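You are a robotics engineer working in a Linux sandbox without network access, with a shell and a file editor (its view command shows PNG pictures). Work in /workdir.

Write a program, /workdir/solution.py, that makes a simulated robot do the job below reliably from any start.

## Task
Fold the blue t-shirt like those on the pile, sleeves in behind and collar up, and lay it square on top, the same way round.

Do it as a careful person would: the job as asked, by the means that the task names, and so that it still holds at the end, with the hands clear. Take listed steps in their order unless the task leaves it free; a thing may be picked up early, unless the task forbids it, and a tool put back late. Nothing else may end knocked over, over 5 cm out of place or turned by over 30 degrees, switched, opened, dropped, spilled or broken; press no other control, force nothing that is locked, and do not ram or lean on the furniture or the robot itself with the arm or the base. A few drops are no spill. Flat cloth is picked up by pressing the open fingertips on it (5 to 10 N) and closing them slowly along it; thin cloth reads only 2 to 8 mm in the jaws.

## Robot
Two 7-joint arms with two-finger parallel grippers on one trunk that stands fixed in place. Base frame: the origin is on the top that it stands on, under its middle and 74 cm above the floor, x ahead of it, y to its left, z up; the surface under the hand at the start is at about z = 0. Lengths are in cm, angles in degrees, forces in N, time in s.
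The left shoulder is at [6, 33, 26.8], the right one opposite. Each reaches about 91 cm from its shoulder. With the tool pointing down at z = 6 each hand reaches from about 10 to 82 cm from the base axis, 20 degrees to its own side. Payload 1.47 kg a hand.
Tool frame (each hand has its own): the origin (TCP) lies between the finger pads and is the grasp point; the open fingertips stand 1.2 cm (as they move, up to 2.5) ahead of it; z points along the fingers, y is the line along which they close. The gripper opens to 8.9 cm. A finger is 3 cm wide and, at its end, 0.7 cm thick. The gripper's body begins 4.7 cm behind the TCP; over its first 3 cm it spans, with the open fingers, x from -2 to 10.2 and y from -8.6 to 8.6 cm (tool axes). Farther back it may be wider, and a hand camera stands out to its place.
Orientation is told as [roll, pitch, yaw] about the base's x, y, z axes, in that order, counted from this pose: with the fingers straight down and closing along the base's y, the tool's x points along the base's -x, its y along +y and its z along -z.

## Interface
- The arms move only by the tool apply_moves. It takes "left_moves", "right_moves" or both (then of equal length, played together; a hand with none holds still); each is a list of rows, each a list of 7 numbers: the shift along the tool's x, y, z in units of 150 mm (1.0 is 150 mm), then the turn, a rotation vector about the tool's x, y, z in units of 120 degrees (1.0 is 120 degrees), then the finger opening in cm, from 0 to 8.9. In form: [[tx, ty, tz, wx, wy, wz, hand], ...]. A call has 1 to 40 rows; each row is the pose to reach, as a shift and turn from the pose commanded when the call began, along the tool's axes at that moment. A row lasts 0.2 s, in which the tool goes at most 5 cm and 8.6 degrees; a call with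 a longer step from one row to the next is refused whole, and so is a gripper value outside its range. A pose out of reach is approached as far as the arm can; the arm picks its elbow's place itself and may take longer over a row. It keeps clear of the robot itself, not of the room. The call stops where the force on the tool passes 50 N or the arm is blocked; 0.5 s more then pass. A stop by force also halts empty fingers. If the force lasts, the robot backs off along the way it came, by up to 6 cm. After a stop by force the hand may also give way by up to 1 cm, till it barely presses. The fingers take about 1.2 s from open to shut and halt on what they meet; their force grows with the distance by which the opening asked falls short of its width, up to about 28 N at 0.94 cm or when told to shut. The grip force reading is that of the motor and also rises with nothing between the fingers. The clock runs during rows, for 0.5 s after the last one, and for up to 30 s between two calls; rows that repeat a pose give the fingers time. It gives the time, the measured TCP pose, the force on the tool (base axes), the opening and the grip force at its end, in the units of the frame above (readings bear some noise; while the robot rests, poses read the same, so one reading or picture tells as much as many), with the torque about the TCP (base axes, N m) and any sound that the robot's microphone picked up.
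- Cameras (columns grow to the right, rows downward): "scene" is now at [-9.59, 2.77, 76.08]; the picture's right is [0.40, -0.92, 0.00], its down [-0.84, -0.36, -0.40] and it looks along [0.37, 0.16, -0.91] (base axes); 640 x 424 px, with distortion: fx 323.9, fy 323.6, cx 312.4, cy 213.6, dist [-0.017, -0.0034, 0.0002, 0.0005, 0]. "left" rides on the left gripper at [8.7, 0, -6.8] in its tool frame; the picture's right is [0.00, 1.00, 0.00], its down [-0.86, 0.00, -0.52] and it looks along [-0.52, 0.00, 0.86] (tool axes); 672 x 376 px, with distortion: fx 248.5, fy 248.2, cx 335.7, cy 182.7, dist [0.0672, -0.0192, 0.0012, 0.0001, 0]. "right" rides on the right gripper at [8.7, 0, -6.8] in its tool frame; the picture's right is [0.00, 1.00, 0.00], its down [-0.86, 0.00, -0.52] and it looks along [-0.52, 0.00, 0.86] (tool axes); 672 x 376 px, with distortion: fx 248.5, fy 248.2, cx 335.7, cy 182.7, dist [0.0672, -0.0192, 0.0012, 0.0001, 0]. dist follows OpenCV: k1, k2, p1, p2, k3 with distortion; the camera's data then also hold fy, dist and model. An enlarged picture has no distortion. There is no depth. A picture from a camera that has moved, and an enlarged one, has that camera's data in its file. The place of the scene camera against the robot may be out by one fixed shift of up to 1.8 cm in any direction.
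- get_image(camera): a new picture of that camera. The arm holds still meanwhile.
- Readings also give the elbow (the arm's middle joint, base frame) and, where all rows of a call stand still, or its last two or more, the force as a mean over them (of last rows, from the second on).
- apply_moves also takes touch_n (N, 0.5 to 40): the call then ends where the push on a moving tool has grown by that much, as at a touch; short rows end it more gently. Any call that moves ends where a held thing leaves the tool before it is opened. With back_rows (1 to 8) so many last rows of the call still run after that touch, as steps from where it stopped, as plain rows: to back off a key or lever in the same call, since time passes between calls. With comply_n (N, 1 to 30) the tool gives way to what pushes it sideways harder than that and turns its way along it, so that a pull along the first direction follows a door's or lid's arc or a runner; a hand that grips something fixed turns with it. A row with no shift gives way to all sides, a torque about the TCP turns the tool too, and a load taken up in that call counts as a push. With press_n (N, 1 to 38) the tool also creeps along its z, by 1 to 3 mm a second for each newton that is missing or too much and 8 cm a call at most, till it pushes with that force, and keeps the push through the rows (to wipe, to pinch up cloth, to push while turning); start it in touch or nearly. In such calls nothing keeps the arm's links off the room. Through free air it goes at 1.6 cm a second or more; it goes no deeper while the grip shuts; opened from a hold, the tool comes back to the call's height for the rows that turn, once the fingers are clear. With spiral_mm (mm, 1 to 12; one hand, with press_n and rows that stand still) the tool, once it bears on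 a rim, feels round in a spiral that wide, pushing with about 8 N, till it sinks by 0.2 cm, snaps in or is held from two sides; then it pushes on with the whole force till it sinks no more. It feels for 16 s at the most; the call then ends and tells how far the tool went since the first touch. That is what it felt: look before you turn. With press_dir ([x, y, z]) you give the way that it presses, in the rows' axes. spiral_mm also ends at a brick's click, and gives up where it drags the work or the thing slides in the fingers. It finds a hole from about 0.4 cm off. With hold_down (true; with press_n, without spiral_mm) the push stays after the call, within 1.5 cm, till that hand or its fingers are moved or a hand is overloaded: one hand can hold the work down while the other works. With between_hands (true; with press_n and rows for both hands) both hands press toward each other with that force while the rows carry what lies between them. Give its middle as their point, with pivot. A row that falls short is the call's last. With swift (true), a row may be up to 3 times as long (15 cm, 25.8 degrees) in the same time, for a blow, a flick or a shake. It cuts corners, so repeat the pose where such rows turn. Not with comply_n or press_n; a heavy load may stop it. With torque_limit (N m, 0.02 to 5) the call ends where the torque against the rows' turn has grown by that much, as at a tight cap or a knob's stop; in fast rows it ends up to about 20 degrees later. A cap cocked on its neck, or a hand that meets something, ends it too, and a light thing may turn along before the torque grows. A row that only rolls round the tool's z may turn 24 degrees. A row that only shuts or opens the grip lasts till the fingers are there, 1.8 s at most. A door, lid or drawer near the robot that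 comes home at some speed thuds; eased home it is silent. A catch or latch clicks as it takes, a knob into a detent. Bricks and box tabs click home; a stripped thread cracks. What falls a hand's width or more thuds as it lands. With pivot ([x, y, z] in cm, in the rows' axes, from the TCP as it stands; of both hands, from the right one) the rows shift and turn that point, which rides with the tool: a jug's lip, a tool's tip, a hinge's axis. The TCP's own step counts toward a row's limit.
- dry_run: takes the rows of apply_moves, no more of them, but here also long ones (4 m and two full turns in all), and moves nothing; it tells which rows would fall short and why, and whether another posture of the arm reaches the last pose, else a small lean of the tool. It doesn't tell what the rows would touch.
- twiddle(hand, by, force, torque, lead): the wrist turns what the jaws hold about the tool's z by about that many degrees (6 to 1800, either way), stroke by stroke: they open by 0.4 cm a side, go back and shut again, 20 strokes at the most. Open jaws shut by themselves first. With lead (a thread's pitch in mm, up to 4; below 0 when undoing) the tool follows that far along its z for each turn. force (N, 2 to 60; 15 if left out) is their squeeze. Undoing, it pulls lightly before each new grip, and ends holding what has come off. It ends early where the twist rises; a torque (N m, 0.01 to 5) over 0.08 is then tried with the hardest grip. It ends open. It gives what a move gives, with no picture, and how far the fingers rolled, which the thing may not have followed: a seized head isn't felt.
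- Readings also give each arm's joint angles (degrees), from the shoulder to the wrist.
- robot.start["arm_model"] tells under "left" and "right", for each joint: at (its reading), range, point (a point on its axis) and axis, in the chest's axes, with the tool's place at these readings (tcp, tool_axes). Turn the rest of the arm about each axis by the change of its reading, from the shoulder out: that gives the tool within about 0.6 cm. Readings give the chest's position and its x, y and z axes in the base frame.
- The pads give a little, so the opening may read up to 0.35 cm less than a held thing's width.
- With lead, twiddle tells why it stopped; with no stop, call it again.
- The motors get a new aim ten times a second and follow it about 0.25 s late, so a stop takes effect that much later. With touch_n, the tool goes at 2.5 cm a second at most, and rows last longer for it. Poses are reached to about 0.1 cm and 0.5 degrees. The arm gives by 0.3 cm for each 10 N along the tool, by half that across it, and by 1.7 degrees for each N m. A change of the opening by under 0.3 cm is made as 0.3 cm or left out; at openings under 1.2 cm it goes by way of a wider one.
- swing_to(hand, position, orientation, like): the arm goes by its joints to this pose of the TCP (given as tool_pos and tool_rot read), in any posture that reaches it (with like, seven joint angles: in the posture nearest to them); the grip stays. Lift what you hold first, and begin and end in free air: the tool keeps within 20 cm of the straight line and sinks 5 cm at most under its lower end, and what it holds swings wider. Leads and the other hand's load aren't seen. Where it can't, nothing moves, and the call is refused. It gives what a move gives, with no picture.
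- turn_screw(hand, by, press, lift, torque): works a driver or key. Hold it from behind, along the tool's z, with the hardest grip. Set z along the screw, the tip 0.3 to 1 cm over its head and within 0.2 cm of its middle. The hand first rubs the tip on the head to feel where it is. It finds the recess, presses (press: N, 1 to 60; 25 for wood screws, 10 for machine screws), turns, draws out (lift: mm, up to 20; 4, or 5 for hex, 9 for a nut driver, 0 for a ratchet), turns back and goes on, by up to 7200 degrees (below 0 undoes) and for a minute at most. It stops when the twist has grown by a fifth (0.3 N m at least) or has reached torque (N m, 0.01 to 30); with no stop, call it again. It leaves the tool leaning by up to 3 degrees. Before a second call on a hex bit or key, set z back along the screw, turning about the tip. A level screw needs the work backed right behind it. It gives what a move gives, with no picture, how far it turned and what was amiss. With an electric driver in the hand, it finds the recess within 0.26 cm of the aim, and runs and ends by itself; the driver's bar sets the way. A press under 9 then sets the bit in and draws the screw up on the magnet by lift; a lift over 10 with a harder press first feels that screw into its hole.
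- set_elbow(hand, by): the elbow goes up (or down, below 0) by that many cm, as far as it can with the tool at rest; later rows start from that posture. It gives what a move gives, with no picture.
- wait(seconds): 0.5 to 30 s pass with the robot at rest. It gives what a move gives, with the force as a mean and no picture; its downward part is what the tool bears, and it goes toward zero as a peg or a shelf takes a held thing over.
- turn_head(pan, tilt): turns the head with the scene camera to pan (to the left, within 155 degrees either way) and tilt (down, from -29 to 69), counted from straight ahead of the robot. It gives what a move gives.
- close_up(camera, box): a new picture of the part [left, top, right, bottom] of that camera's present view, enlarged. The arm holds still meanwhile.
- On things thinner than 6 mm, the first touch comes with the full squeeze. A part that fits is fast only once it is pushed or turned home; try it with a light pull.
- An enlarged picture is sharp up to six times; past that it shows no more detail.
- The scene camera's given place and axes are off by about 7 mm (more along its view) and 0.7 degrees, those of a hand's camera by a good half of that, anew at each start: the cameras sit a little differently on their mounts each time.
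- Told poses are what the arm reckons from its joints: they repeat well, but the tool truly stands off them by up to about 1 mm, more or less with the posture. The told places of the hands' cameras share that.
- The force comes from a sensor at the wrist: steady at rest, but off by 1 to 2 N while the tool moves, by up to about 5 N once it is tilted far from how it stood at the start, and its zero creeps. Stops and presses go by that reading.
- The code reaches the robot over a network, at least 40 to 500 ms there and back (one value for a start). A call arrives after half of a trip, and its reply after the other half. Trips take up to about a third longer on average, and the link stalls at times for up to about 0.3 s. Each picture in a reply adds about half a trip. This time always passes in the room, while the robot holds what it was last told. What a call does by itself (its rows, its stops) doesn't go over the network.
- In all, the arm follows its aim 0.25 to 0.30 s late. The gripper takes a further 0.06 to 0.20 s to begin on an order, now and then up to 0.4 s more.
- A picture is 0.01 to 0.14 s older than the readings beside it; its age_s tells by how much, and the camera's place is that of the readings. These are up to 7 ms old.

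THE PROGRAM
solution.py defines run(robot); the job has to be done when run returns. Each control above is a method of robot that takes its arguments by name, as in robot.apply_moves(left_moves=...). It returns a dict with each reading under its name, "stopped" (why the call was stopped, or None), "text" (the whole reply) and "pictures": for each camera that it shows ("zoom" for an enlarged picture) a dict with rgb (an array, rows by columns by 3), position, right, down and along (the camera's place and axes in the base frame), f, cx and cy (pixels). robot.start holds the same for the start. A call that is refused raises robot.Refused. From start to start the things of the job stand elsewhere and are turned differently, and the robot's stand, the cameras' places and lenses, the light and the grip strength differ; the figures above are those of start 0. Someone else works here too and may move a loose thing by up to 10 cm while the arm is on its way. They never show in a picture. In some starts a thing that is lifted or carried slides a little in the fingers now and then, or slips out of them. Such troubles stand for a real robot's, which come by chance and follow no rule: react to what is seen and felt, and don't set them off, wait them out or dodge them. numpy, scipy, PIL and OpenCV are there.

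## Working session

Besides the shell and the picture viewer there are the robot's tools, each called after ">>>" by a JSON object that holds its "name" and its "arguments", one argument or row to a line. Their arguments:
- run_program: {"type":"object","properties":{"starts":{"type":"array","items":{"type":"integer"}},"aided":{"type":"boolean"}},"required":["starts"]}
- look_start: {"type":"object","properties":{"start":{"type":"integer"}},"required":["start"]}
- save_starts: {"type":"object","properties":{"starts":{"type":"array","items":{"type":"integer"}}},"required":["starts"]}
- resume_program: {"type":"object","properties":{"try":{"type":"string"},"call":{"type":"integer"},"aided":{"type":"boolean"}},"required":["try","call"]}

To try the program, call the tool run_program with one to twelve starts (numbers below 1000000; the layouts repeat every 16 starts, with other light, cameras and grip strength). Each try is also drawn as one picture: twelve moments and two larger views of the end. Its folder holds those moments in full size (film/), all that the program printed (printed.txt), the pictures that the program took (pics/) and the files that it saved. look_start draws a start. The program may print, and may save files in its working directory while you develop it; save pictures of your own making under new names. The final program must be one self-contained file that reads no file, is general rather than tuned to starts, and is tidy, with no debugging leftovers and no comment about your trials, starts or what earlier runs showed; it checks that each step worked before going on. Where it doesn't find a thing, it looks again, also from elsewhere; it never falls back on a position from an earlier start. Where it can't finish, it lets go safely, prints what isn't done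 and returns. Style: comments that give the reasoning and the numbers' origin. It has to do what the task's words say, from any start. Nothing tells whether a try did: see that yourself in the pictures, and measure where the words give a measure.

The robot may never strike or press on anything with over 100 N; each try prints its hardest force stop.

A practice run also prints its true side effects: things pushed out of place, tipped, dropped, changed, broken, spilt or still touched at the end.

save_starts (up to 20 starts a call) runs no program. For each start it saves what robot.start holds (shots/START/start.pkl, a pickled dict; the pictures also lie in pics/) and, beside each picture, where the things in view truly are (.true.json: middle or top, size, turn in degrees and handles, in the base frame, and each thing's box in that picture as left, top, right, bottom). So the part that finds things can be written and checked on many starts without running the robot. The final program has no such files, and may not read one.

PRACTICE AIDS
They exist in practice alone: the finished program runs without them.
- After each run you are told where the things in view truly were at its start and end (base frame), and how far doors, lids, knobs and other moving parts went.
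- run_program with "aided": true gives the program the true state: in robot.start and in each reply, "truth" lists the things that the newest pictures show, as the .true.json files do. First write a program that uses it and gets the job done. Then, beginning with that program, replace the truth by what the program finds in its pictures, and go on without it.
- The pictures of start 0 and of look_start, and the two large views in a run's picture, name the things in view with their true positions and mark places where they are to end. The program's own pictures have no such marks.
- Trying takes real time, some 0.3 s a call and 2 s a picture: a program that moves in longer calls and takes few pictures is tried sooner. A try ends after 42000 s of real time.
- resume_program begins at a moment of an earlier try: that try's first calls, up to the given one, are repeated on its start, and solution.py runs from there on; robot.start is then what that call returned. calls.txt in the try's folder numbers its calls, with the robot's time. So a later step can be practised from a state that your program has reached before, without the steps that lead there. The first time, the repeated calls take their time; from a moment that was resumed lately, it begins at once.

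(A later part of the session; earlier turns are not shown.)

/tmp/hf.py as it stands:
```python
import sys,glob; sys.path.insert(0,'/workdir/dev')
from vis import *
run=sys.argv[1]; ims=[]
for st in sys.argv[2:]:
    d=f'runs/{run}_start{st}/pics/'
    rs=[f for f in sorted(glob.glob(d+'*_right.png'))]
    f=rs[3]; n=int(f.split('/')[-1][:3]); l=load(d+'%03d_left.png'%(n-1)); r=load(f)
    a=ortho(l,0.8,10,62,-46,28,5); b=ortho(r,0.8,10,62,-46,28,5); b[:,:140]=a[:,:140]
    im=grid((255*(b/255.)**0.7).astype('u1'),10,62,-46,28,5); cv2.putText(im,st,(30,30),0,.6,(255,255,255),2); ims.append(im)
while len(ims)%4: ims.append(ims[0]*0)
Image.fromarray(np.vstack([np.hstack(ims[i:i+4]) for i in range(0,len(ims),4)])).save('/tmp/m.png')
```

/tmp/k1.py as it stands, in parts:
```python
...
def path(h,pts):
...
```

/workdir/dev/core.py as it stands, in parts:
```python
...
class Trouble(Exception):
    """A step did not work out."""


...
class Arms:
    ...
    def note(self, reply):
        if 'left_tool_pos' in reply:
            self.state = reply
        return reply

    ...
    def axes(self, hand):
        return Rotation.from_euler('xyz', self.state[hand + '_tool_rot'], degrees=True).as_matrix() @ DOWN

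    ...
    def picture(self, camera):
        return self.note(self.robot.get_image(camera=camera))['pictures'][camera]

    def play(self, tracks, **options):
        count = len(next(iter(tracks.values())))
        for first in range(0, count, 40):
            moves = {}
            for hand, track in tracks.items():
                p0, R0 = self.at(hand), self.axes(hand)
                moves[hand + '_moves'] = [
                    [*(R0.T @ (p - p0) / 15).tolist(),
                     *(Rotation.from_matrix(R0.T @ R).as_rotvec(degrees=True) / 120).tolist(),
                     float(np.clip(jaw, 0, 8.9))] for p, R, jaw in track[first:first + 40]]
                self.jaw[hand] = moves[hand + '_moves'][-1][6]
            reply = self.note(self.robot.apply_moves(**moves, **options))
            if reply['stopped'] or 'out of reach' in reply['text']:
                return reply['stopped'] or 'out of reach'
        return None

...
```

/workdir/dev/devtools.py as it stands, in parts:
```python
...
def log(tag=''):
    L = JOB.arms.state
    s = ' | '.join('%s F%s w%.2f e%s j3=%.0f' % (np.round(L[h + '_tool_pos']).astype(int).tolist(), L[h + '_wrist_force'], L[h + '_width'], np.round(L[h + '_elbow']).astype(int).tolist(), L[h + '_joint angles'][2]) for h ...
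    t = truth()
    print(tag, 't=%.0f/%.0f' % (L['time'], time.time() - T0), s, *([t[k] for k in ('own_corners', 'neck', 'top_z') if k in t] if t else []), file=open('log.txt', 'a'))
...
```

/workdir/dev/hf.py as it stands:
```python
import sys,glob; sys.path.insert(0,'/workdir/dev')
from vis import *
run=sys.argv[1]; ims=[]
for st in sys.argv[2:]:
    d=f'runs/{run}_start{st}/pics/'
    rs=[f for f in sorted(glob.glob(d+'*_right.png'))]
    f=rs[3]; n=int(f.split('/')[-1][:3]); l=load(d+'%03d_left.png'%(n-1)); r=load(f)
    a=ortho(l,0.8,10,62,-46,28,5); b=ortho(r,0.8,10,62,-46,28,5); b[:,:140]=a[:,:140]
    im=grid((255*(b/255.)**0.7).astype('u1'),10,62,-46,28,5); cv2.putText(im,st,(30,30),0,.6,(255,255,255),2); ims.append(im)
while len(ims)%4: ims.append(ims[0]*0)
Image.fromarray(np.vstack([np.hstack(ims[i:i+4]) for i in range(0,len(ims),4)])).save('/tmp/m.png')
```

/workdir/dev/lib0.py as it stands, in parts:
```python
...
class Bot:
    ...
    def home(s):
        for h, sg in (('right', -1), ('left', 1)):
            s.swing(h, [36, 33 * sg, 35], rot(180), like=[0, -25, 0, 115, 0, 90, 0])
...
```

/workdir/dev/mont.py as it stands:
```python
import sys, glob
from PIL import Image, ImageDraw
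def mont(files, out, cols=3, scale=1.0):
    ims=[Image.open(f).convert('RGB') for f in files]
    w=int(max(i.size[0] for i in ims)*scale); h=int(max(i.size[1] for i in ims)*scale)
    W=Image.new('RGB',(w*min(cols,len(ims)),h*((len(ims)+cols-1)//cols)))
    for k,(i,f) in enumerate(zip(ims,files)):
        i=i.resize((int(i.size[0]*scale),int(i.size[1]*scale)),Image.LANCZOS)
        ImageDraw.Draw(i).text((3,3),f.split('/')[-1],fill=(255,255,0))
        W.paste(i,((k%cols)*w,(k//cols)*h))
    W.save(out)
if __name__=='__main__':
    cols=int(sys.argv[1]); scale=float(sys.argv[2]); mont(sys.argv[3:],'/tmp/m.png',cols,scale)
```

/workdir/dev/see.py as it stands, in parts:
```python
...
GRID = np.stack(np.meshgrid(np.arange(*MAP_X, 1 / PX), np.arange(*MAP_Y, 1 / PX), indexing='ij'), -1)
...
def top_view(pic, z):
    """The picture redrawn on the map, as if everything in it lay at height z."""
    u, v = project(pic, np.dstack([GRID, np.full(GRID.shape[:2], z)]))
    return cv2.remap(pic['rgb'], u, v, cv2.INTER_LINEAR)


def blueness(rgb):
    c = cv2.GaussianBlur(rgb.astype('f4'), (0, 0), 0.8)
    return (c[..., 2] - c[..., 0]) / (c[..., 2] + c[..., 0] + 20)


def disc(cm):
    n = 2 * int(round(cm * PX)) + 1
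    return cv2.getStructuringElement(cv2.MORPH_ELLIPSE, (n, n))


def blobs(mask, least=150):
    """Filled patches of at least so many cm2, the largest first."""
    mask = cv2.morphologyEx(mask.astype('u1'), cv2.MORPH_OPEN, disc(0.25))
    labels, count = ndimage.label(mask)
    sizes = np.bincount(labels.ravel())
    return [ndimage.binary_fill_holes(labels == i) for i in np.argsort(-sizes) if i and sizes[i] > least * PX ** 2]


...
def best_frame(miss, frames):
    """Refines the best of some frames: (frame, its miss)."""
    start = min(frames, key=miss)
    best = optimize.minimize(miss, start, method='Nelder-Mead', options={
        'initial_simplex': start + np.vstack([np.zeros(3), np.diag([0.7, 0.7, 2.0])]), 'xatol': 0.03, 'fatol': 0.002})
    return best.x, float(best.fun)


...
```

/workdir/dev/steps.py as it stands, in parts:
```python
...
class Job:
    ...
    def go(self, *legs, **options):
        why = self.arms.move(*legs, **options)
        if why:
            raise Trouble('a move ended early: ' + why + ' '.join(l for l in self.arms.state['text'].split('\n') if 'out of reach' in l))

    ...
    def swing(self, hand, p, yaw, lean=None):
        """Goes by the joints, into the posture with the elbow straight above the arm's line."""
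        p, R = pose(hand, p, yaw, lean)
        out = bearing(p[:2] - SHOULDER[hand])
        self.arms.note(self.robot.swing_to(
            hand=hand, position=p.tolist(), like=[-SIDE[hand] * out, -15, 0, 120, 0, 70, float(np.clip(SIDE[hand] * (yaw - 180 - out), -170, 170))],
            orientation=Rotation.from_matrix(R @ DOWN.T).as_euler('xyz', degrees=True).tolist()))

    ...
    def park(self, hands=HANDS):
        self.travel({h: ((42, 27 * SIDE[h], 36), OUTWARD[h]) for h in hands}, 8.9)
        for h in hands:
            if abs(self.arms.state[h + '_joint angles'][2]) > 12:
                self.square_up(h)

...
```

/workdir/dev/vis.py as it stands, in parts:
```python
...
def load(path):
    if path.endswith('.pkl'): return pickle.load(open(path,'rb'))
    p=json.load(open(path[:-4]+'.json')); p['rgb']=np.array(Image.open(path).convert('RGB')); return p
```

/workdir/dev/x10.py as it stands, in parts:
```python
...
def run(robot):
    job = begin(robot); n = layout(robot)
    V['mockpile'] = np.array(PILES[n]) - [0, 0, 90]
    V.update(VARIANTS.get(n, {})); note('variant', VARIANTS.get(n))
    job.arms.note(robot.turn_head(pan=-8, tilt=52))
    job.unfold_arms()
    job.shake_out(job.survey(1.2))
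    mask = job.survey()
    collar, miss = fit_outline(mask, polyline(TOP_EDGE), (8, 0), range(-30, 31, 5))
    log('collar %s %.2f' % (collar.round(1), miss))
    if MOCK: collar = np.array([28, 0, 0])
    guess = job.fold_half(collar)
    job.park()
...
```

View /tmp/m.png

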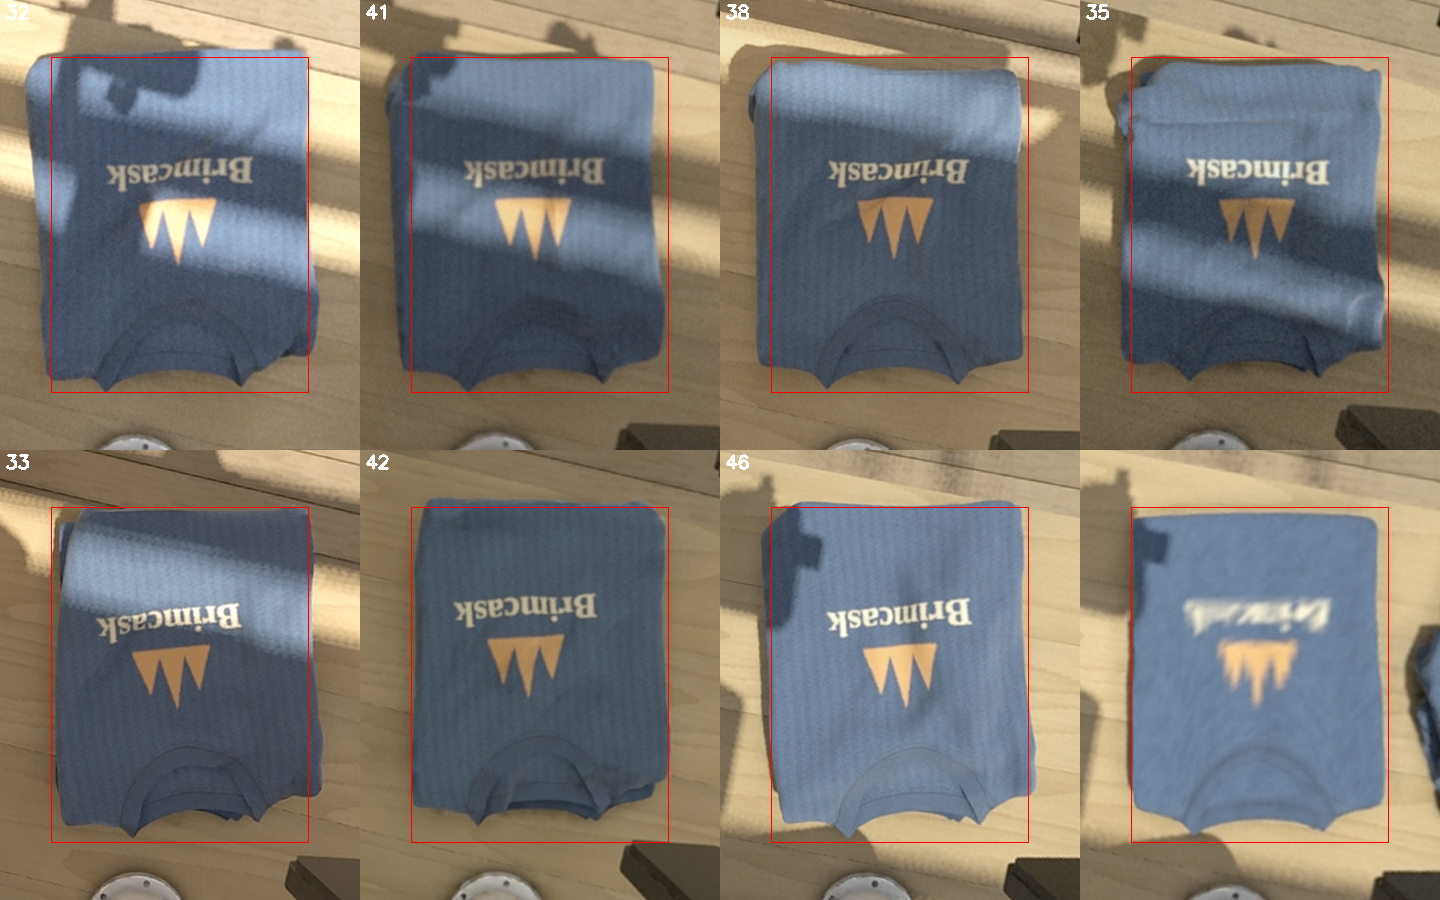

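```bash
cd /workdir && sed -i 's/f=rs\[3\];/f=[g for g in rs if abs(load(g)["position"][2]-42.8)<1][2];/' dev/hf.py; rm -f /tmp/m.png; python3 dev/hf.py 022 32 38 41 35 45 46 40 39 33 42 43 44; for s in 32 38 41 35 45 46 40 39 33 42 43 44; do echo $s $(grep "^far" runs/022_start$s/log.txt | sed 's/.*\[\[/[[/' | cut -c1-90) $(grep "^pinch\|^far" runs/022_start$s/log.txt | tail -2 | cut -d' ' -f2| cut -d/ -f1); done
```

```text
32 [[26.2, 50.0, 19.9], [30.8, 38.7, 6.1], [36.5, 32.0, 4.1], [30.0, 50.1, 13.5]] [18.4, 48.8 t=131 t=138
38 [[29.0, 51.2, 23.0], [26.7, 40.0, 4.8], [37.5, 32.8, 4.3], [33.1, 51.1, 13.6]] [19.4, 51.3 t=109 t=116
41 [[23.9, 48.7, 22.7], [27.2, 40.7, 6.0], [36.1, 33.0, 4.9], [30.3, 50.6, 11.7]] [18.3, 49.8 t=98 t=105
35 [[25.9, 49.7, 23.0], [28.3, 38.1, 4.4], [36.2, 31.3, 4.5], [31.4, 50.0, 11.9]] [19.0, 50.3 t=121 t=128
45 [[27.5, 50.5, 29.8], [26.3, 36.1, 5.0], [31.7, 30.9, 4.2], [32.5, 51.9, 14.3]] [18.1, 49.4 t=112 t=119
46 [[26.6, 49.9, 23.9], [28.1, 36.5, 5.0], [34.2, 29.8, 4.5], [38.9, 51.1, 25.9]] [18.9, 49.3 t=114 t=121
40 [[25.5, 50.2, 26.6], [27.9, 35.4, 4.5], [34.5, 29.8, 4.8], [32.5, 50.2, 14.9]] [18.9, 50.6 t=126 t=133
39 [[24.9, 48.1, 25.1], [25.2, 37.2, 6.2], [34.0, 29.1, 4.0], [32.3, 49.7, 13.7]] [18.5, 50.3 t=122 t=129
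33 [[27.5, 49.8, 28.1], [27.9, 33.7, 5.2], [33.7, 27.9, 4.5], [33.2, 49.8, 13.6]] [18.7, 51.4 t=123 t=130
42 [[27.4, 50.7, 26.2], [29.0, 33.7, 5.1], [38.5, 36.8, 5.7], [34.2, 50.4, 13.4]] [18.9, 50.4 t=129 t=136
43 [[25.2, 49.9, 26.6], [29.5, 35.3, 6.6], [35.0, 28.0, 4.3], [33.3, 49.6, 13.5]] [18.5, 50.4 t=139 t=146
44 [[26.4, 50.3, 27.4], [29.2, 32.5, 4.9], [32.6, 26.5, 4.2], [35.3, 50.6, 14.1]] [19.2, 50.8 t=119 t=126
```

View /tmp/m.png

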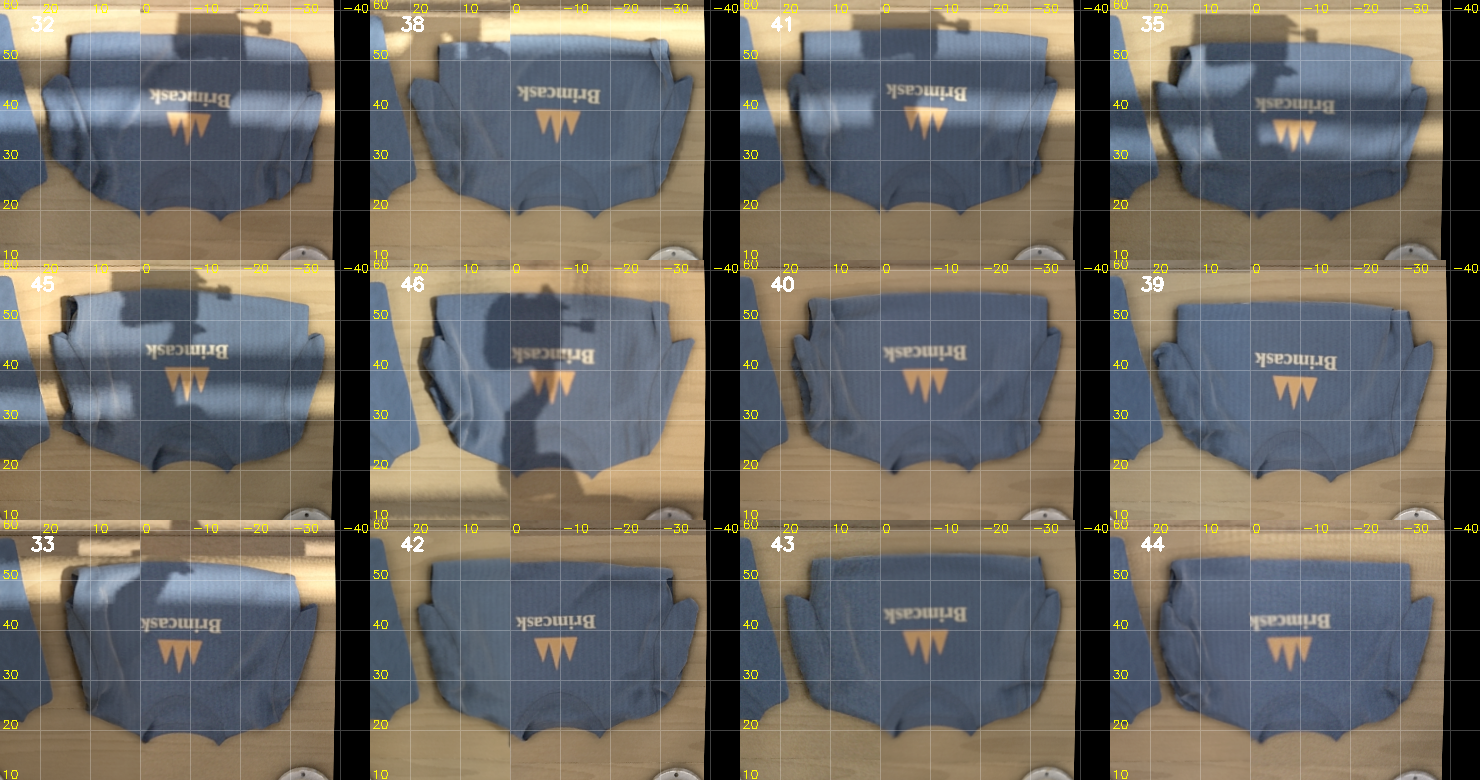

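```bash
cd /workdir && cat > /tmp/c.py <<'E'
import re,numpy as np,sys
def nums(l): return np.array([float(x) for x in re.findall(r'-?[\d.]+',l[l.index('[['):])])
for r,s in [(22,x) for x in (32,38,41,35,45,46,40,39,33,42,43,44)]+[(21,34),(21,36),(21,37)]:
    L=open(f'runs/0{r}_start{s}/log.txt').read().split('\n'); G=lambda t:[l for l in L if l.startswith(t)]
    g=nums(G('grips')[0]); p=nums(G('pinch')[-1]); f=nums(G('far')[0]); h=nums(G('hung')[-1])
    print(s,'hem v r/l %.1f %.1f'%(g[1]-g[13],g[4]-g[13]),'z %.1f %.1f'%(g[2],g[5]),'| hung v %.1f %.1f'%(h[1]-h[13],h[4]-h[13]),'| pinch dv %.1f %.1f neck %.1f'%(p[1]-g[1],p[4]-g[4],p[13]-g[13]),'| far rz %.1f ly %.1f neck z %.1f'%(f[2],f[4],f[14]), re.search(r'L=[\d.]+',G('grips')[0])[0])
E
python3 /tmp/c.py; rm -f /tmp/m.png; F=""; for s in 32 38 41 35 33 42 43 44 40; do F="$F $(python3 - <<E
import glob,json
print([f[:-5]+'.png' for f in sorted(glob.glob('runs/022_start$s/pics/*_left.json')) if json.load(open(f))['position'][0]>50][-1])
E
)"; done; python3 dev/mont.py 3 0.7 $F
```

```text
32 hem v r/l -25.2 17.7 z 0.2 0.1 | hung v -25.1 19.0 | pinch dv 1.2 -0.8 neck -1.5 | far rz 19.9 ly 38.7 neck z 19.0 L=36.0
38 hem v r/l -19.1 19.7 z 0.1 0.2 | hung v -18.5 20.0 | pinch dv 0.5 -1.0 neck -1.8 | far rz 23.0 ly 40.0 neck z 19.6 L=34.8
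41 hem v r/l -23.9 21.7 z 0.2 1.2 | hung v -23.9 21.4 | pinch dv 1.7 -1.5 neck -1.8 | far rz 22.7 ly 40.7 neck z 19.6 L=36.0
35 hem v r/l -21.9 21.9 z 0.2 0.2 | hung v -21.9 21.7 | pinch dv 1.1 -1.4 neck -1.7 | far rz 23.0 ly 38.1 neck z 19.4 L=34.2
45 hem v r/l -17.8 25.2 z 0.2 0.2 | hung v -20.0 22.3 | pinch dv 2.3 -0.9 neck -1.3 | far rz 29.8 ly 36.1 neck z 20.2 L=34.5
46 hem v r/l -19.2 20.4 z 0.2 0.5 | hung v -18.7 21.1 | pinch dv 0.9 -0.9 neck -2.0 | far rz 23.9 ly 36.5 neck z 19.6 L=35.0
40 hem v r/l -20.3 22.1 z 0.1 0.2 | hung v -19.7 20.7 | pinch dv 1.7 -0.7 neck -1.4 | far rz 26.6 ly 35.4 neck z 20.8 L=35.0
39 hem v r/l -22.9 17.5 z 0.2 0.2 | hung v -20.2 18.1 | pinch dv 1.4 -0.8 neck -1.7 | far rz 25.1 ly 37.2 neck z 19.7 L=34.8
33 hem v r/l -18.9 19.3 z 0.1 0.1 | hung v -20.5 20.3 | pinch dv 2.0 -0.4 neck -2.2 | far rz 28.1 ly 33.7 neck z 20.1 L=34.5
42 hem v r/l -19.1 20.5 z 0.2 0.2 | hung v -17.8 21.7 | pinch dv 1.6 -1.2 neck -1.3 | far rz 26.2 ly 33.7 neck z 19.0 L=33.2
43 hem v r/l -19.3 23.1 z 0.1 0.1 | hung v -19.8 20.2 | pinch dv 1.5 -0.9 neck -2.2 | far rz 26.6 ly 35.3 neck z 18.9 L=35.2
44 hem v r/l -18.8 24.6 z 0.2 0.1 | hung v -20.0 24.1 | pinch dv 1.9 -1.1 neck -2.1 | far rz 27.4 ly 32.5 neck z 19.3 L=35.2
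34 hem v r/l -21.6 19.7 z 0.2 0.1 | hung v -22.4 18.8 | pinch dv 0.7 -1.4 neck -1.7 | far rz 24.1 ly 38.1 neck z 19.3 L=36.0
36 hem v r/l -18.5 19.1 z 0.1 0.2 | hung v -18.9 18.0 | pinch dv 1.2 -0.3 neck -1.6 | far rz 26.9 ly 34.1 neck z 19.9 L=36.0
37 hem v r/l -24.9 18.0 z 0.5 0.1 | hung v -24.7 18.6 | pinch dv 0.9 -0.7 neck -1.6 | far rz 21.1 ly 37.4 neck z 17.9 L=35.5
```

View /tmp/m.png

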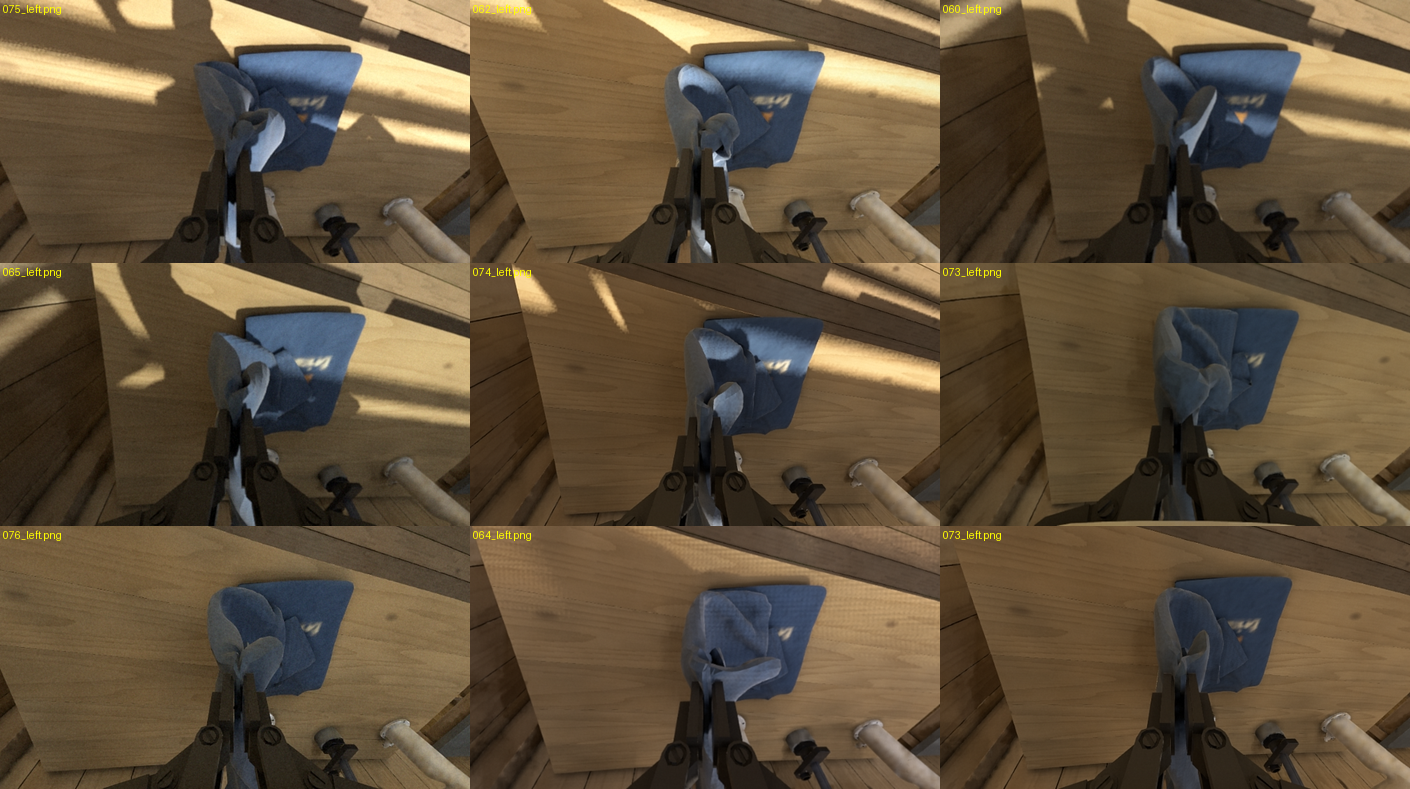

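```bash
cd /workdir && cat > /tmp/b.py <<'E'
import glob,sys; sys.path.insert(0,'dev')
from vis import load
ns={}; exec(open('dev/core.py').read()+open('dev/see.py').read(),ns); globals().update({k:v for k,v in ns.items() if not k.startswith('__')})
R={'hand':[],'scene':[]}
for d in sorted(glob.glob('runs/02[012]_start*')):
    for f in sorted(glob.glob(d+'/pics/*.png')):
        if 'zoom' in f or '/000_' in f: continue
        p=load(f); sc='scene' in f
        if not sc and not (41<p['position'][2]<56 and p['position'][0]<48): continue
        tv=top_view(p,1.0); b=blueness(tv); reg=(GRID[...,0]>14)&(GRID[...,0]<54)&(np.abs(GRID[...,1]-p['position'][1]*(1 if p['position'][2]>50 else .4))<25)&(tv.sum(-1)>0)
        bl=blobs((b>0.08)&reg)
        if not bl: continue
        m=bl[0]; core=(cv2.erode(m.astype('u1'),disc(.75))>0)&~(cv2.erode(m.astype('u1'),disc(3.5))>0); out=reg&~(cv2.dilate(np.any(bl,0).astype('u1'),disc(1))>0)
        R['scene' if sc else 'hand'].append([np.percentile(b[core],2),np.median(b[core]),np.median(b[out]),np.percentile(b[out],90),np.percentile(b[out],99.5)])
for k,v in R.items():
    print(k,len(v),'cols: cloth p2, cloth med, table med, table p90, other p99.5'); print(np.percentile(v,[0,5,50,95,100],axis=0).round(2))
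E
python3 /tmp/b.py
```

```text
hand 323 cols: cloth p2, cloth med, table med, table p90, other p99.5
[[-0.35  0.13 -0.31 -0.29 -0.28]
 [ 0.08  0.15 -0.29 -0.28 -0.23]
 [ 0.14  0.19 -0.26 -0.24 -0.14]
 [ 0.22  0.24 -0.23 -0.19  0.17]
 [ 0.24  0.26 -0.21 -0.15  0.25]]
scene 53 cols: cloth p2, cloth med, table med, table p90, other p99.5
[[-0.    0.11 -0.3  -0.29 -0.25]
 [ 0.07  0.15 -0.28 -0.27 -0.25]
 [ 0.13  0.18 -0.26 -0.25 -0.22]
 [ 0.16  0.22 -0.21 -0.07 -0.  ]
 [ 0.19  0.24 -0.03  0.07  0.13]]
```

```bash
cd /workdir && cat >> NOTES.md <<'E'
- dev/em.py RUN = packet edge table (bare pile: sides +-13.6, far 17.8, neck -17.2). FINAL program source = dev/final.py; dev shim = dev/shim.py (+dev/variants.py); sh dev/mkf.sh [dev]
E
cat > dev/final.py <<'E'
"""Fold the blue t-shirt, sleeves behind and collar up, and lay it square on the pile.

The cloth keeps no crease, so a packet that is folded first and carried afterwards falls
open. Each fold is therefore made by hanging the shirt from two pinches and laying it down
along a path that turns back on itself, and the last folds are made on the pile itself:

1. Shake out: the shirt is lifted by its far corners and laid down with the shoulders flat.
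2. Half fold: it is lifted by the shoulders and laid down with the lower half under the chest.
3. The right arm cannot reach the pile, so the left hand slides the pile next to the shirt.
4. Side folds: the shirt is lifted along its right fold line and laid on the pile so that
   both sides, with the sleeves, end up underneath.
5. The left hand slides the pile back to where it stood.

Before each step the robot looks and does whatever is due next, so a step that went wrong, or
that somebody undid, is simply done again.

Lengths are in cm, angles in degrees. A "frame" is (x, y, heading). In the frame of a shirt or
of the pile, u runs from the collar toward the hem and v to the left of that. The shirt's frame
starts between its neck points, the pile's frame at its middle.
"""
import cv2
import numpy as np
from scipy import ndimage, optimize
from scipy.spatial.transform import Rotation

# ------------------------------------------------------------------ the robot

HANDS = ('left', 'right')
SIDE = {'left': 1.0, 'right': -1.0}
SHOULDER = {'left': np.array([6.0, 33.0]), 'right': np.array([6.0, -33.0])}
SHOULDER_Z = 26.8
WRIST_BACK, WRIST_ASIDE = 25.0, 7.6         # the wrist's centre from the TCP, by the arm model
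TIP = 2.4                                   # shut fingertips stand this far ahead of the TCP
OPEN = 8.9
DOWN = np.diag([-1.0, 1.0, -1.0])           # tool axes at orientation [0, 0, 0]
OUTWARD = {'left': 270.0, 'right': 90.0}    # yaws with the cameras outside, looking inward
ACROSS = 180.0                              # yaw with the jaws closing along y, wrist in mid-range

# ------------------------------------------------------------------ the things

# The shirt's top edge, (u, v): shoulder, neck point, back of the neck, and the same again.
TOP_EDGE = [(5.0, -19), (1.7, -9.2), (0, -7.3), (1.5, -5), (2.2, 0), (1.5, 5), (0, 7.3), (1.7, 9.2), (5.0, 19)]
SHIRT_LENGTH = 65.8         # neck points to hem, less the 1.5 that the bend of a fold takes up
PILE_SIZE = np.array([35.0, 27.5])          # as the camera sees it
PILE_HALF = np.array([18.6, 14.3])          # as the fingers feel it
PILE_TOP = 3.9              # two shirts of 2 cm
FOLD = PILE_HALF[1]         # the side folds lie this far from the shirt's middle
HEM_U = 6.2                 # where the hem has to end under the chest for a packet 36 long

# The half-folded shirt lies where both hands reach its right fold line, and the pile is
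# brought just clear of its left sleeve. Turned by 10 degrees, the pile's near end leaves the
# right wrist room to pass the left upper arm.
SHIRT_Y = -9.0
NECK_X = (16.0, 20.5)       # nearer is too close to the right arm's foot, farther is off the table
WORK = np.array([37.5, 35.5, 10.0])

# ------------------------------------------------------------------ the side folds
# From the pinches, 35 cm of cloth hang down to the shirt's left edge: 26.5 for the top of the
# packet and 8.5 for the flap. Heights are above the pile, places are its v.
CARRY_HEIGHT = 39.0         # the edge swings clear and only the sleeve brushes the pile
TURN_HEIGHT = 28.0          # the flap is down and the left fold line just touches
TURN_V = 16.0               # a little past the pile's edge, since the cloth trails the hands
SLANT = 7.0                 # sideways travel while sinking, so that the flap lies down inward
SKEW = 1.5                  # the doubled far end is stiffer and trails more: its hand goes farther
TAUT = 1.0                  # a stretch between the hands keeps the half fold from gaping
FAR_INSET = 3.0             # a finger's width inside the half fold
PAUSE = 0.0


class Trouble(Exception):
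    """A step did not work out."""


# ------------------------------------------------------------------ plane geometry

def unit(degrees):
    return np.array([np.cos(np.radians(degrees)), np.sin(np.radians(degrees))])


def bearing(vector):
    return float(np.degrees(np.arctan2(vector[1], vector[0])))


def wrap(degrees, period=360.0):
    return (degrees + period / 2) % period - period / 2


def place(points, frame):
    """Points (u, v) of a frame, in the base frame."""
    points = np.asarray(points, float)
    return np.asarray(frame[:2]) + points[..., :1] * unit(frame[2]) + points[..., 1:] * unit(frame[2] + 90)


def local(points, frame):
    """Points of the base frame as (u, v) of a frame."""
    offset = np.asarray(points, float) - np.asarray(frame[:2])
    return np.stack([offset @ unit(frame[2]), offset @ unit(frame[2] + 90)], -1)


def polyline(corners):
    """Points 1 cm apart along a line through the corners."""
    corners = np.asarray(corners, float)
    run_up = np.r_[0, np.cumsum(np.linalg.norm(np.diff(corners, axis=0), axis=1))]
    stations = np.linspace(0, run_up[-1], int(run_up[-1]) + 1)
    return np.stack([np.interp(stations, run_up, corners[:, i]) for i in (0, 1)], -1)


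def shifts(reach, spacing):
    """A square grid of shifts round zero."""
    steps = np.arange(-reach, reach + spacing / 2, spacing)
    return np.stack(np.meshgrid(steps, steps), -1).reshape(-1, 2)


# ------------------------------------------------------------------ seeing
# Pictures are redrawn on a map of the table, and all measuring is done on masks of that map.

PX = 4.0                                    # map cells per cm
MAP_X, MAP_Y = (-12.0, 72.0), (-62.0, 110.0)
GRID = np.stack(np.meshgrid(np.arange(*MAP_X, 1 / PX), np.arange(*MAP_Y, 1 / PX), indexing='ij'), -1)


def top_view(pic, z):
    """The picture redrawn on the map, as if everything in it lay at height z."""
    rays = np.dstack([GRID, np.full(GRID.shape[:2], z)]) - np.asarray(pic['position'])
    depth = rays @ np.asarray(pic['along'])
    x, y = (rays @ np.asarray(pic[axis]) / np.maximum(depth, 1e-3) for axis in ('right', 'down'))
    r2 = x * x + y * y
    k1, k2, p1, p2, k3 = pic.get('dist', np.zeros(5))
    gain = 1 + r2 * (k1 + r2 * (k2 + r2 * k3))
    column = pic['f'] * (x * gain + 2 * p1 * x * y + p2 * (r2 + 2 * x * x)) + pic['cx']
    row = pic.get('fy', pic['f']) * (y * gain + p1 * (r2 + 2 * y * y) + 2 * p2 * x * y) + pic['cy']
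    ahead = (depth > 1) & (r2 < 2.8)        # far outside the picture the lens formula folds back
    return cv2.remap(pic['rgb'], np.where(ahead, column, -9).astype('f4'), np.where(ahead, row, -9).astype('f4'),
                     cv2.INTER_LINEAR)


def blue_in(pic, z):
    """Mask of the blue cloth. Blue against red is the same in sun and shade, and judging it
    against the wood cancels the camera's colour cast: grey things read about 0.2 above the
    wood, the cloth about 0.45."""
    colour = cv2.GaussianBlur(top_view(pic, z).astype('f4'), (0, 0), 0.8)
    blueness = (colour[..., 2] - colour[..., 0]) / (colour[..., 2] + colour[..., 0] + 20)
    wood = blueness[blueness < -0.12]
    if not wood.size:
        raise Trouble('a camera does not see the table')
    return blueness > max(np.median(wood) + 0.32, 0.01)


def disc(radius):
    cells = 2 * int(round(radius * PX)) + 1
    return cv2.getStructuringElement(cv2.MORPH_ELLIPSE, (cells, cells))


def shrunk(mask, by):
    return cv2.erode(mask.astype('u1'), disc(by)) > 0


def grown(mask, by):
    return cv2.dilate(mask.astype('u1'), disc(by)) > 0


def patches(mask, neck=0.25):
    """Filled patches of at least 150 cm2, the largest first, parted where they are joined by
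    no more than twice `neck`."""
    labels, _ = ndimage.label(grown(shrunk(mask, neck), neck))
    sizes = np.bincount(labels.ravel())
    return [ndimage.binary_fill_holes(labels == i) for i in np.argsort(-sizes) if i and sizes[i] > 150 * PX ** 2]


def rim_of(mask):
    return GRID[mask & ~ndimage.binary_erosion(mask)]


def depth_in(mask):
    """A function that tells how far points lie inside the mask's rim (below 0 outside)."""
    field = ndimage.distance_transform_edt(mask) - ndimage.distance_transform_edt(~mask)
    field = (field - 0.5 * np.sign(field)) / PX

    def depth(points):
        cells = (np.asarray(points, float) - GRID[0, 0]) * PX
        values = ndimage.map_coordinates(field, cells.reshape(-1, 2).T, order=1, mode='nearest')
        return values.reshape(cells.shape[:-1])
    return depth


def strip(mask, frame, v):
    """The u of all the mask's points along the line at v."""
    points = local(GRID[mask], frame)
    u = points[np.abs(points[:, 1] - v) < 1.0, 0]
    if not u.size:
        raise Trouble('the cloth is not where it should be')
    return u


def fit_outline(mask, outline, inner, headings, origins=None):
    """Lays a known outline on the mask's rim, with the point `inner` on the cloth.
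    Gives the frame and the mean miss."""
    depth = depth_in(mask)

    def miss(frame, at=np.zeros((1, 2))):
        off_rim = np.minimum(np.abs(depth(at[:, None] + place(outline, frame))), 2.5).mean(-1)
        return off_rim + 2.0 * (depth(at + place(inner, frame)) < 1)

    rim, guesses = rim_of(mask)[::3], []
    for heading in headings:
        at = rim - place(outline[len(outline) // 2], (0, 0, heading)) if origins is None else origins
        guesses.append(np.r_[at[miss((0, 0, heading), at).argmin()], heading])
    guess = min(guesses, key=lambda frame: miss(frame)[0])
    simplex = guess + np.vstack([np.zeros(3), np.diag([0.7, 0.7, 2.0])])
    best = optimize.minimize(lambda frame: miss(frame)[0], guess, method='Nelder-Mead',
                             options={'initial_simplex': simplex, 'xatol': 0.03, 'fatol': 0.002})
    return best.x, float(best.fun)


def find_collar(shirt):
    """The shirt's frame, if its collar and shoulders lie flat toward the robot; else None.
    A flat top edge fits to a map cell or so; a tucked one misses by twice that."""
    frame, miss = fit_outline(shirt, polyline(TOP_EDGE), (8, 0), range(-30, 31, 5))
    return frame if miss < 0.45 else None


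def box_around(mask):
    """The smallest rectangle round a patch: its frame, heading away from the robot, and size."""
    rim = rim_of(mask)
    heading = wrap(cv2.minAreaRect(rim.astype('f4'))[2], 90)
    points = local(rim, (0, 0, heading))
    middle = place((points.max(0) + points.min(0)) / 2, (0, 0, heading))
    return np.r_[middle, heading], np.ptp(points, axis=0) + 1 / PX


def print_middle(patch, blue, frame):
    """The middle (u, v) of the print on a shirt's chest; None if no print shows."""
    ink = GRID[shrunk(patch, 1.5) & ~blue]
    return local(ink, frame).mean(0) if len(ink) > 15 * PX ** 2 else None


def shift_of(patch, mask):
    """How far a patch has moved in a newer mask. Parts of its rim that an arm hides miss
    by the same capped amount at every shift, so they do not count."""
    tried = shifts(12, 1.0)
    miss = np.minimum(np.abs(depth_in(mask)(tried[:, None] + rim_of(patch)[::4])), 1.5).mean(-1)
    return np.linalg.norm(tried[miss.argmin()])


# ------------------------------------------------------------------ moving

def attitude(yaw, lean):
    """Tool axes: fingers down and turned by yaw, then their tips swung toward the level vector
    `lean` by its length in degrees."""
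    swing = Rotation.from_rotvec(np.radians([lean[1], -lean[0], 0.0]))
    return (swing * Rotation.from_euler('z', yaw, degrees=True)).as_matrix() @ DOWN


def easy_lean(hand, point):
    """The least lean that keeps the wrist where the arm is at ease. Far out or high up, the
    fingers point outward, so that the wrist stays some cm within the 65 that the arm spans.
    Close in they point inward, which keeps the elbow off the wall behind the robot."""
    out = np.asarray(point[:2], float) - SHOULDER[hand]
    radius, z = np.linalg.norm(out), point[2]
    sin, cos = np.sin(np.radians(np.arange(66))), np.cos(np.radians(np.arange(66)))
    span = np.hypot(radius - WRIST_BACK * sin - WRIST_ASIDE * cos,
                    z + WRIST_BACK * cos - WRIST_ASIDE * sin - SHOULDER_Z)
    outward = np.argmin(np.maximum(span, np.interp(z, [3, 60], [59, 62.5])))
    too_near = max(0.0, np.interp(z, [3, 15, 40, 55], [29, 34, 34, 26]) - radius)
    inward = min(32.0, 2.2 * too_near) if z < 56 else 0.0   # 2.2 degrees move the wrist by 1 cm
    return out / radius * (outward - inward)


def pose(hand, point, yaw, lean=None):
    """(place, axes) with the TCP at the point."""
    point = np.asarray(point, float)
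    return point, attitude(yaw, easy_lean(hand, point) if lean is None else lean)


def held(hand, point, yaw, lean=None):
    """(place, axes) with the shut fingertips, and so the cloth in them, at the point."""
    axes = pose(hand, np.add(point, (0, 0, TIP)), yaw, lean)[1]
    return np.asarray(point, float) - TIP * axes[:, 2], axes


class Arms:
    """Moves through poses of the base frame, on top of the robot's relative rows."""

    def __init__(self, robot):
        self.robot = robot
        self.state = robot.start
        self.jaw = {hand: robot.start[hand + '_width'] for hand in HANDS}

    def call(self, control, **arguments):
        try:
            reply = getattr(self.robot, control)(**arguments)
        except self.robot.Refused as refusal:
            raise Trouble(f'{control} was refused: {refusal}') from None
        if 'left_tool_pos' in reply:
            self.state = reply
        return reply

    def picture(self, camera):
        return self.call('get_image', camera=camera)['pictures'][camera]

    def at(self, hand):
        return np.array(self.state[hand + '_tool_pos'], float)

    def axes(self, hand):
        return Rotation.from_euler('xyz', self.state[hand + '_tool_rot'], degrees=True).as_matrix() @ DOWN

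    def yaw(self, hand):
        """The hand's yaw, counted within the range that its wrist can turn through."""
        turn = self.axes(hand) @ DOWN.T
        middle = 195 - 35 * SIDE[hand]
        return middle + wrap(bearing((turn[0, 0] + turn[1, 1], turn[1, 0] - turn[0, 1])) - middle)

    def width(self, hand):
        return self.state[hand + '_width']

    def holds(self, hand):
        """Empty jaws shut to 0; one ply of cloth reads 0.2."""
        return self.jaw[hand] == 0 and self.width(hand) > 0.12

    def move(self, *legs, smooth=1, **options):
        """Goes through legs, each a dict of hand -> (place, axes, jaw), where what is None or
        left out stays as it is. A leg may also give its 'step' (cm a row) or its least number
        of 'rows'. With smooth, each row is the mean of so many, which rounds the corners and
        keeps hanging cloth from swinging. Gives the reason if the move ended early."""
        hands = [hand for hand in HANDS if any(hand in leg for leg in legs)]
        now = {hand: (self.at(hand), self.axes(hand), self.jaw[hand]) for hand in hands}
        tracks = {hand: [now[hand]] * (smooth - 1) for hand in hands}
        for leg in legs:
            goal = {hand: [old if new is None else new for old, new in zip(now[hand], (*leg.get(hand, ()), *[None] * 3))]
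                    for hand in hands}
            way = {hand: goal[hand][0] - now[hand][0] for hand in hands}
            spin = {hand: Rotation.from_matrix(goal[hand][1] @ now[hand][1].T).as_rotvec() for hand in hands}
            rows = int(np.ceil(max(leg.get('rows', 1),      # a row may go 5 cm and 8.6 degrees
                                   *(np.linalg.norm(way[hand]) / leg.get('step', 4.6) for hand in hands),
                                   *(np.degrees(np.linalg.norm(spin[hand])) / 8.0 for hand in hands))))
            for hand in hands:
                point, axes, jaw = now[hand]
                tracks[hand] += [(point + part * way[hand], Rotation.from_rotvec(part * spin[hand]).as_matrix() @ axes,
                                  jaw + part * (goal[hand][2] - jaw)) for part in np.arange(1, rows + 1) / rows]
            now = goal
        for hand in hands:
            track = tracks[hand] + [now[hand]] * (smooth - 1)
            windows = (zip(*track[i:i + smooth]) for i in range(len(track) - smooth + 1))
            tracks[hand] = [(np.mean(points, axis=0), Rotation.from_matrix(axes).mean().as_matrix(), jaws[-1])
                            for points, axes, jaws in windows]
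        return self.play(tracks, **options)

    def play(self, tracks, **options):
        for first in range(0, max(map(len, tracks.values())), 40):
            moves = {}
            for hand, track in tracks.items():
                origin, back = self.at(hand), self.axes(hand).T
                moves[hand + '_moves'] = [[*(back @ (point - origin) / 15).tolist(),
                                           *(Rotation.from_matrix(back @ axes).as_rotvec(degrees=True) / 120).tolist(),
                                           float(np.clip(jaw, 0, OPEN))] for point, axes, jaw in track[first:first + 40]]
            reply = self.call('apply_moves', **moves, **options)
            self.jaw.update({hand: moves[hand + '_moves'][-1][6] for hand in tracks})
            if reply['stopped'] or 'out of reach' in reply['text']:
                return reply['stopped'] or 'out of reach'
        return None

    def go(self, *legs, **options):
        """A move that has to run to its end."""
        reason = self.move(*legs, **options)
        if reason:
            raise Trouble(f'a move ended early ({reason})')

    def travel(self, goals, jaw=None):
        """Goes to hand -> (place, yaw). The pose half way makes the wrist turn the way it can."""
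        self.go({hand: (*pose(hand, (self.at(hand) + point) / 2, (self.yaw(hand) + yaw) / 2), jaw)
                 for hand, (point, yaw) in goals.items()},
                {hand: pose(hand, point, yaw) for hand, (point, yaw) in goals.items()})

    def swing(self, hand, point, yaw, lean=None):
        """Goes by the joints, into the posture with the elbow straight above the arm's line.
        Rows let the elbow drift, toward the wall or the other arm; this sets it right again."""
        point, axes = pose(hand, point, yaw, lean)
        out = bearing(point[:2] - SHOULDER[hand])
        roll = float(np.clip(SIDE[hand] * (yaw - 180 - out), -170, 170))
        reply = self.call('swing_to', hand=hand, position=point.tolist(), like=[-SIDE[hand] * out, -15, 0, 120, 0, 70, roll],
                          orientation=Rotation.from_matrix(axes @ DOWN.T).as_euler('xyz', degrees=True).tolist())
        if np.linalg.norm(self.at(hand) - point) > 2:
            raise Trouble(f'the {hand} arm did not get through ({reply["stopped"]})')

    @staticmethod
    def perch(hand):
        """Where a hand is out of the way and its camera sees its half of the table."""
        return np.array([42, 27 * SIDE[hand], 36]), OUTWARD[hand]

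    def park(self, hands=HANDS):
        away = [hand for hand in hands if np.linalg.norm(self.at(hand) - self.perch(hand)[0]) > 1 or self.jaw[hand] < 8]
        if away:
            self.travel({hand: self.perch(hand) for hand in away}, OPEN)
        for hand in away:
            if abs(self.state[hand + '_joint angles'][2]) > 12:     # the elbow has drifted
                self.swing(hand, *self.perch(hand))


# ------------------------------------------------------------------ the pile

class Pile:
    """Finds the pile with the left hand's camera and slides it with the left hand."""

    def __init__(self, arms):
        self.arms = arms
        self.home = self.frame = self.outline = None
        self.stops = []         # the frames that it was pushed from, to go back through
        self.rim_z = PILE_TOP - 0.4

    def look(self, near, side=1):
        """Looks down on a place: (the patches nearest to it first, the mask of blue). The camera
        rides 6 cm to one side of the hand; at this height the pile fits between the fingers."""
        self.arms.swing('left', (max(36, near[0] + 4), near[1] - side, 44), ACROSS + 90 * side, (0, 19 * side))
        blue = blue_in(self.arms.picture('left'), self.rim_z)
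        found = patches(blue & (GRID[..., 1] > near[1] - 30), neck=1.0)
        found.sort(key=lambda patch: np.linalg.norm(GRID[patch].mean(0) - near[:2]))
        return [ndimage.binary_fill_holes(grown(patch, 1.5) & blue) for patch in found], blue

    def find(self):
        """Searches the table left of the robot for a blue rectangle of the pile's size."""
        places = [(30, 60), (30, 76), (36, 46)]
        for _ in range(6):
            if not places:
                break
            near = np.array(places.pop(0), float)
            found, blue = self.look(near)
            for patch in found:
                frame, size = box_around(patch)
                if abs(frame[1] - near[1]) > 7 and frame[1] > 35:   # at a slant its sides show: look from above
                    places.insert(0, frame[:2])
                    break
                if np.abs(size - PILE_SIZE).max() < 3:
                    ink = print_middle(patch, blue, frame)          # the print is in the half away from the collar
                    if ink is not None and ink[0] < -1:
                        raise Trouble("the pile's collars point away from the robot")
                    self.home = self.frame = frame
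                    self.outline = local(rim_of(patch)[::4], frame)
                    return
        raise Trouble('the pile was not found')

    def sight(self, near, side):
        """The pile's frame by its outline, up to 15 cm and 25 degrees from `near`; or None."""
        for patch in self.look(near, side)[0][:1]:
            frame, miss = fit_outline(patch, self.outline, (0, 0), near[2] + np.arange(-25, 26, 5), near[:2] + shifts(15, 1.5))
            if miss < 0.5:
                return frame
        return None

    def track(self, near):
        """Finds the pile again after a push, if need be from further places."""
        for shift, side in (((0, 0, 0), 1), ((0, 0, 0), -1), ((0, 10, 0), 1), ((0, -10, 0), 1)):
            frame = self.sight(near + shift, side)
            if frame is not None:
                self.frame = frame
                return
        raise Trouble('the pile was not found again')

    def pinpoint(self):
        """With the hand turned round, the error of the camera's mounting points the other way,
        so the mean of the two sightings is free of it."""
        other = self.sight(self.frame, -1)
        if other is not None:
            self.frame = (self.frame + other) / 2 if np.linalg.norm((other - self.frame)[:2]) < 3 else other

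    def push(self, goal):
        """Slides the pile to a frame with the open fingers against one side, low enough to meet
        the bottom shirt. The fingers push on the line through its middle; a lever of 160 cm2 times
        the turn per cm (the pile's spread about its middle, squared) steers it on the way."""
        arms, start = self.arms, self.frame
        way = local(goal[:2], (*start[:2], (start[2] + goal[2]) / 2))
        axis = int(abs(way[1]) > abs(way[0]))
        inward = np.eye(2)[axis] * np.sign(way[axis])
        lever = np.clip(160 * np.radians(goal[2] - start[2]) / way[axis], -3, 3)
        spot = (-0.6, 0) - way / abs(way[axis]) * PILE_HALF[axis] + lever * np.array([1, -1])
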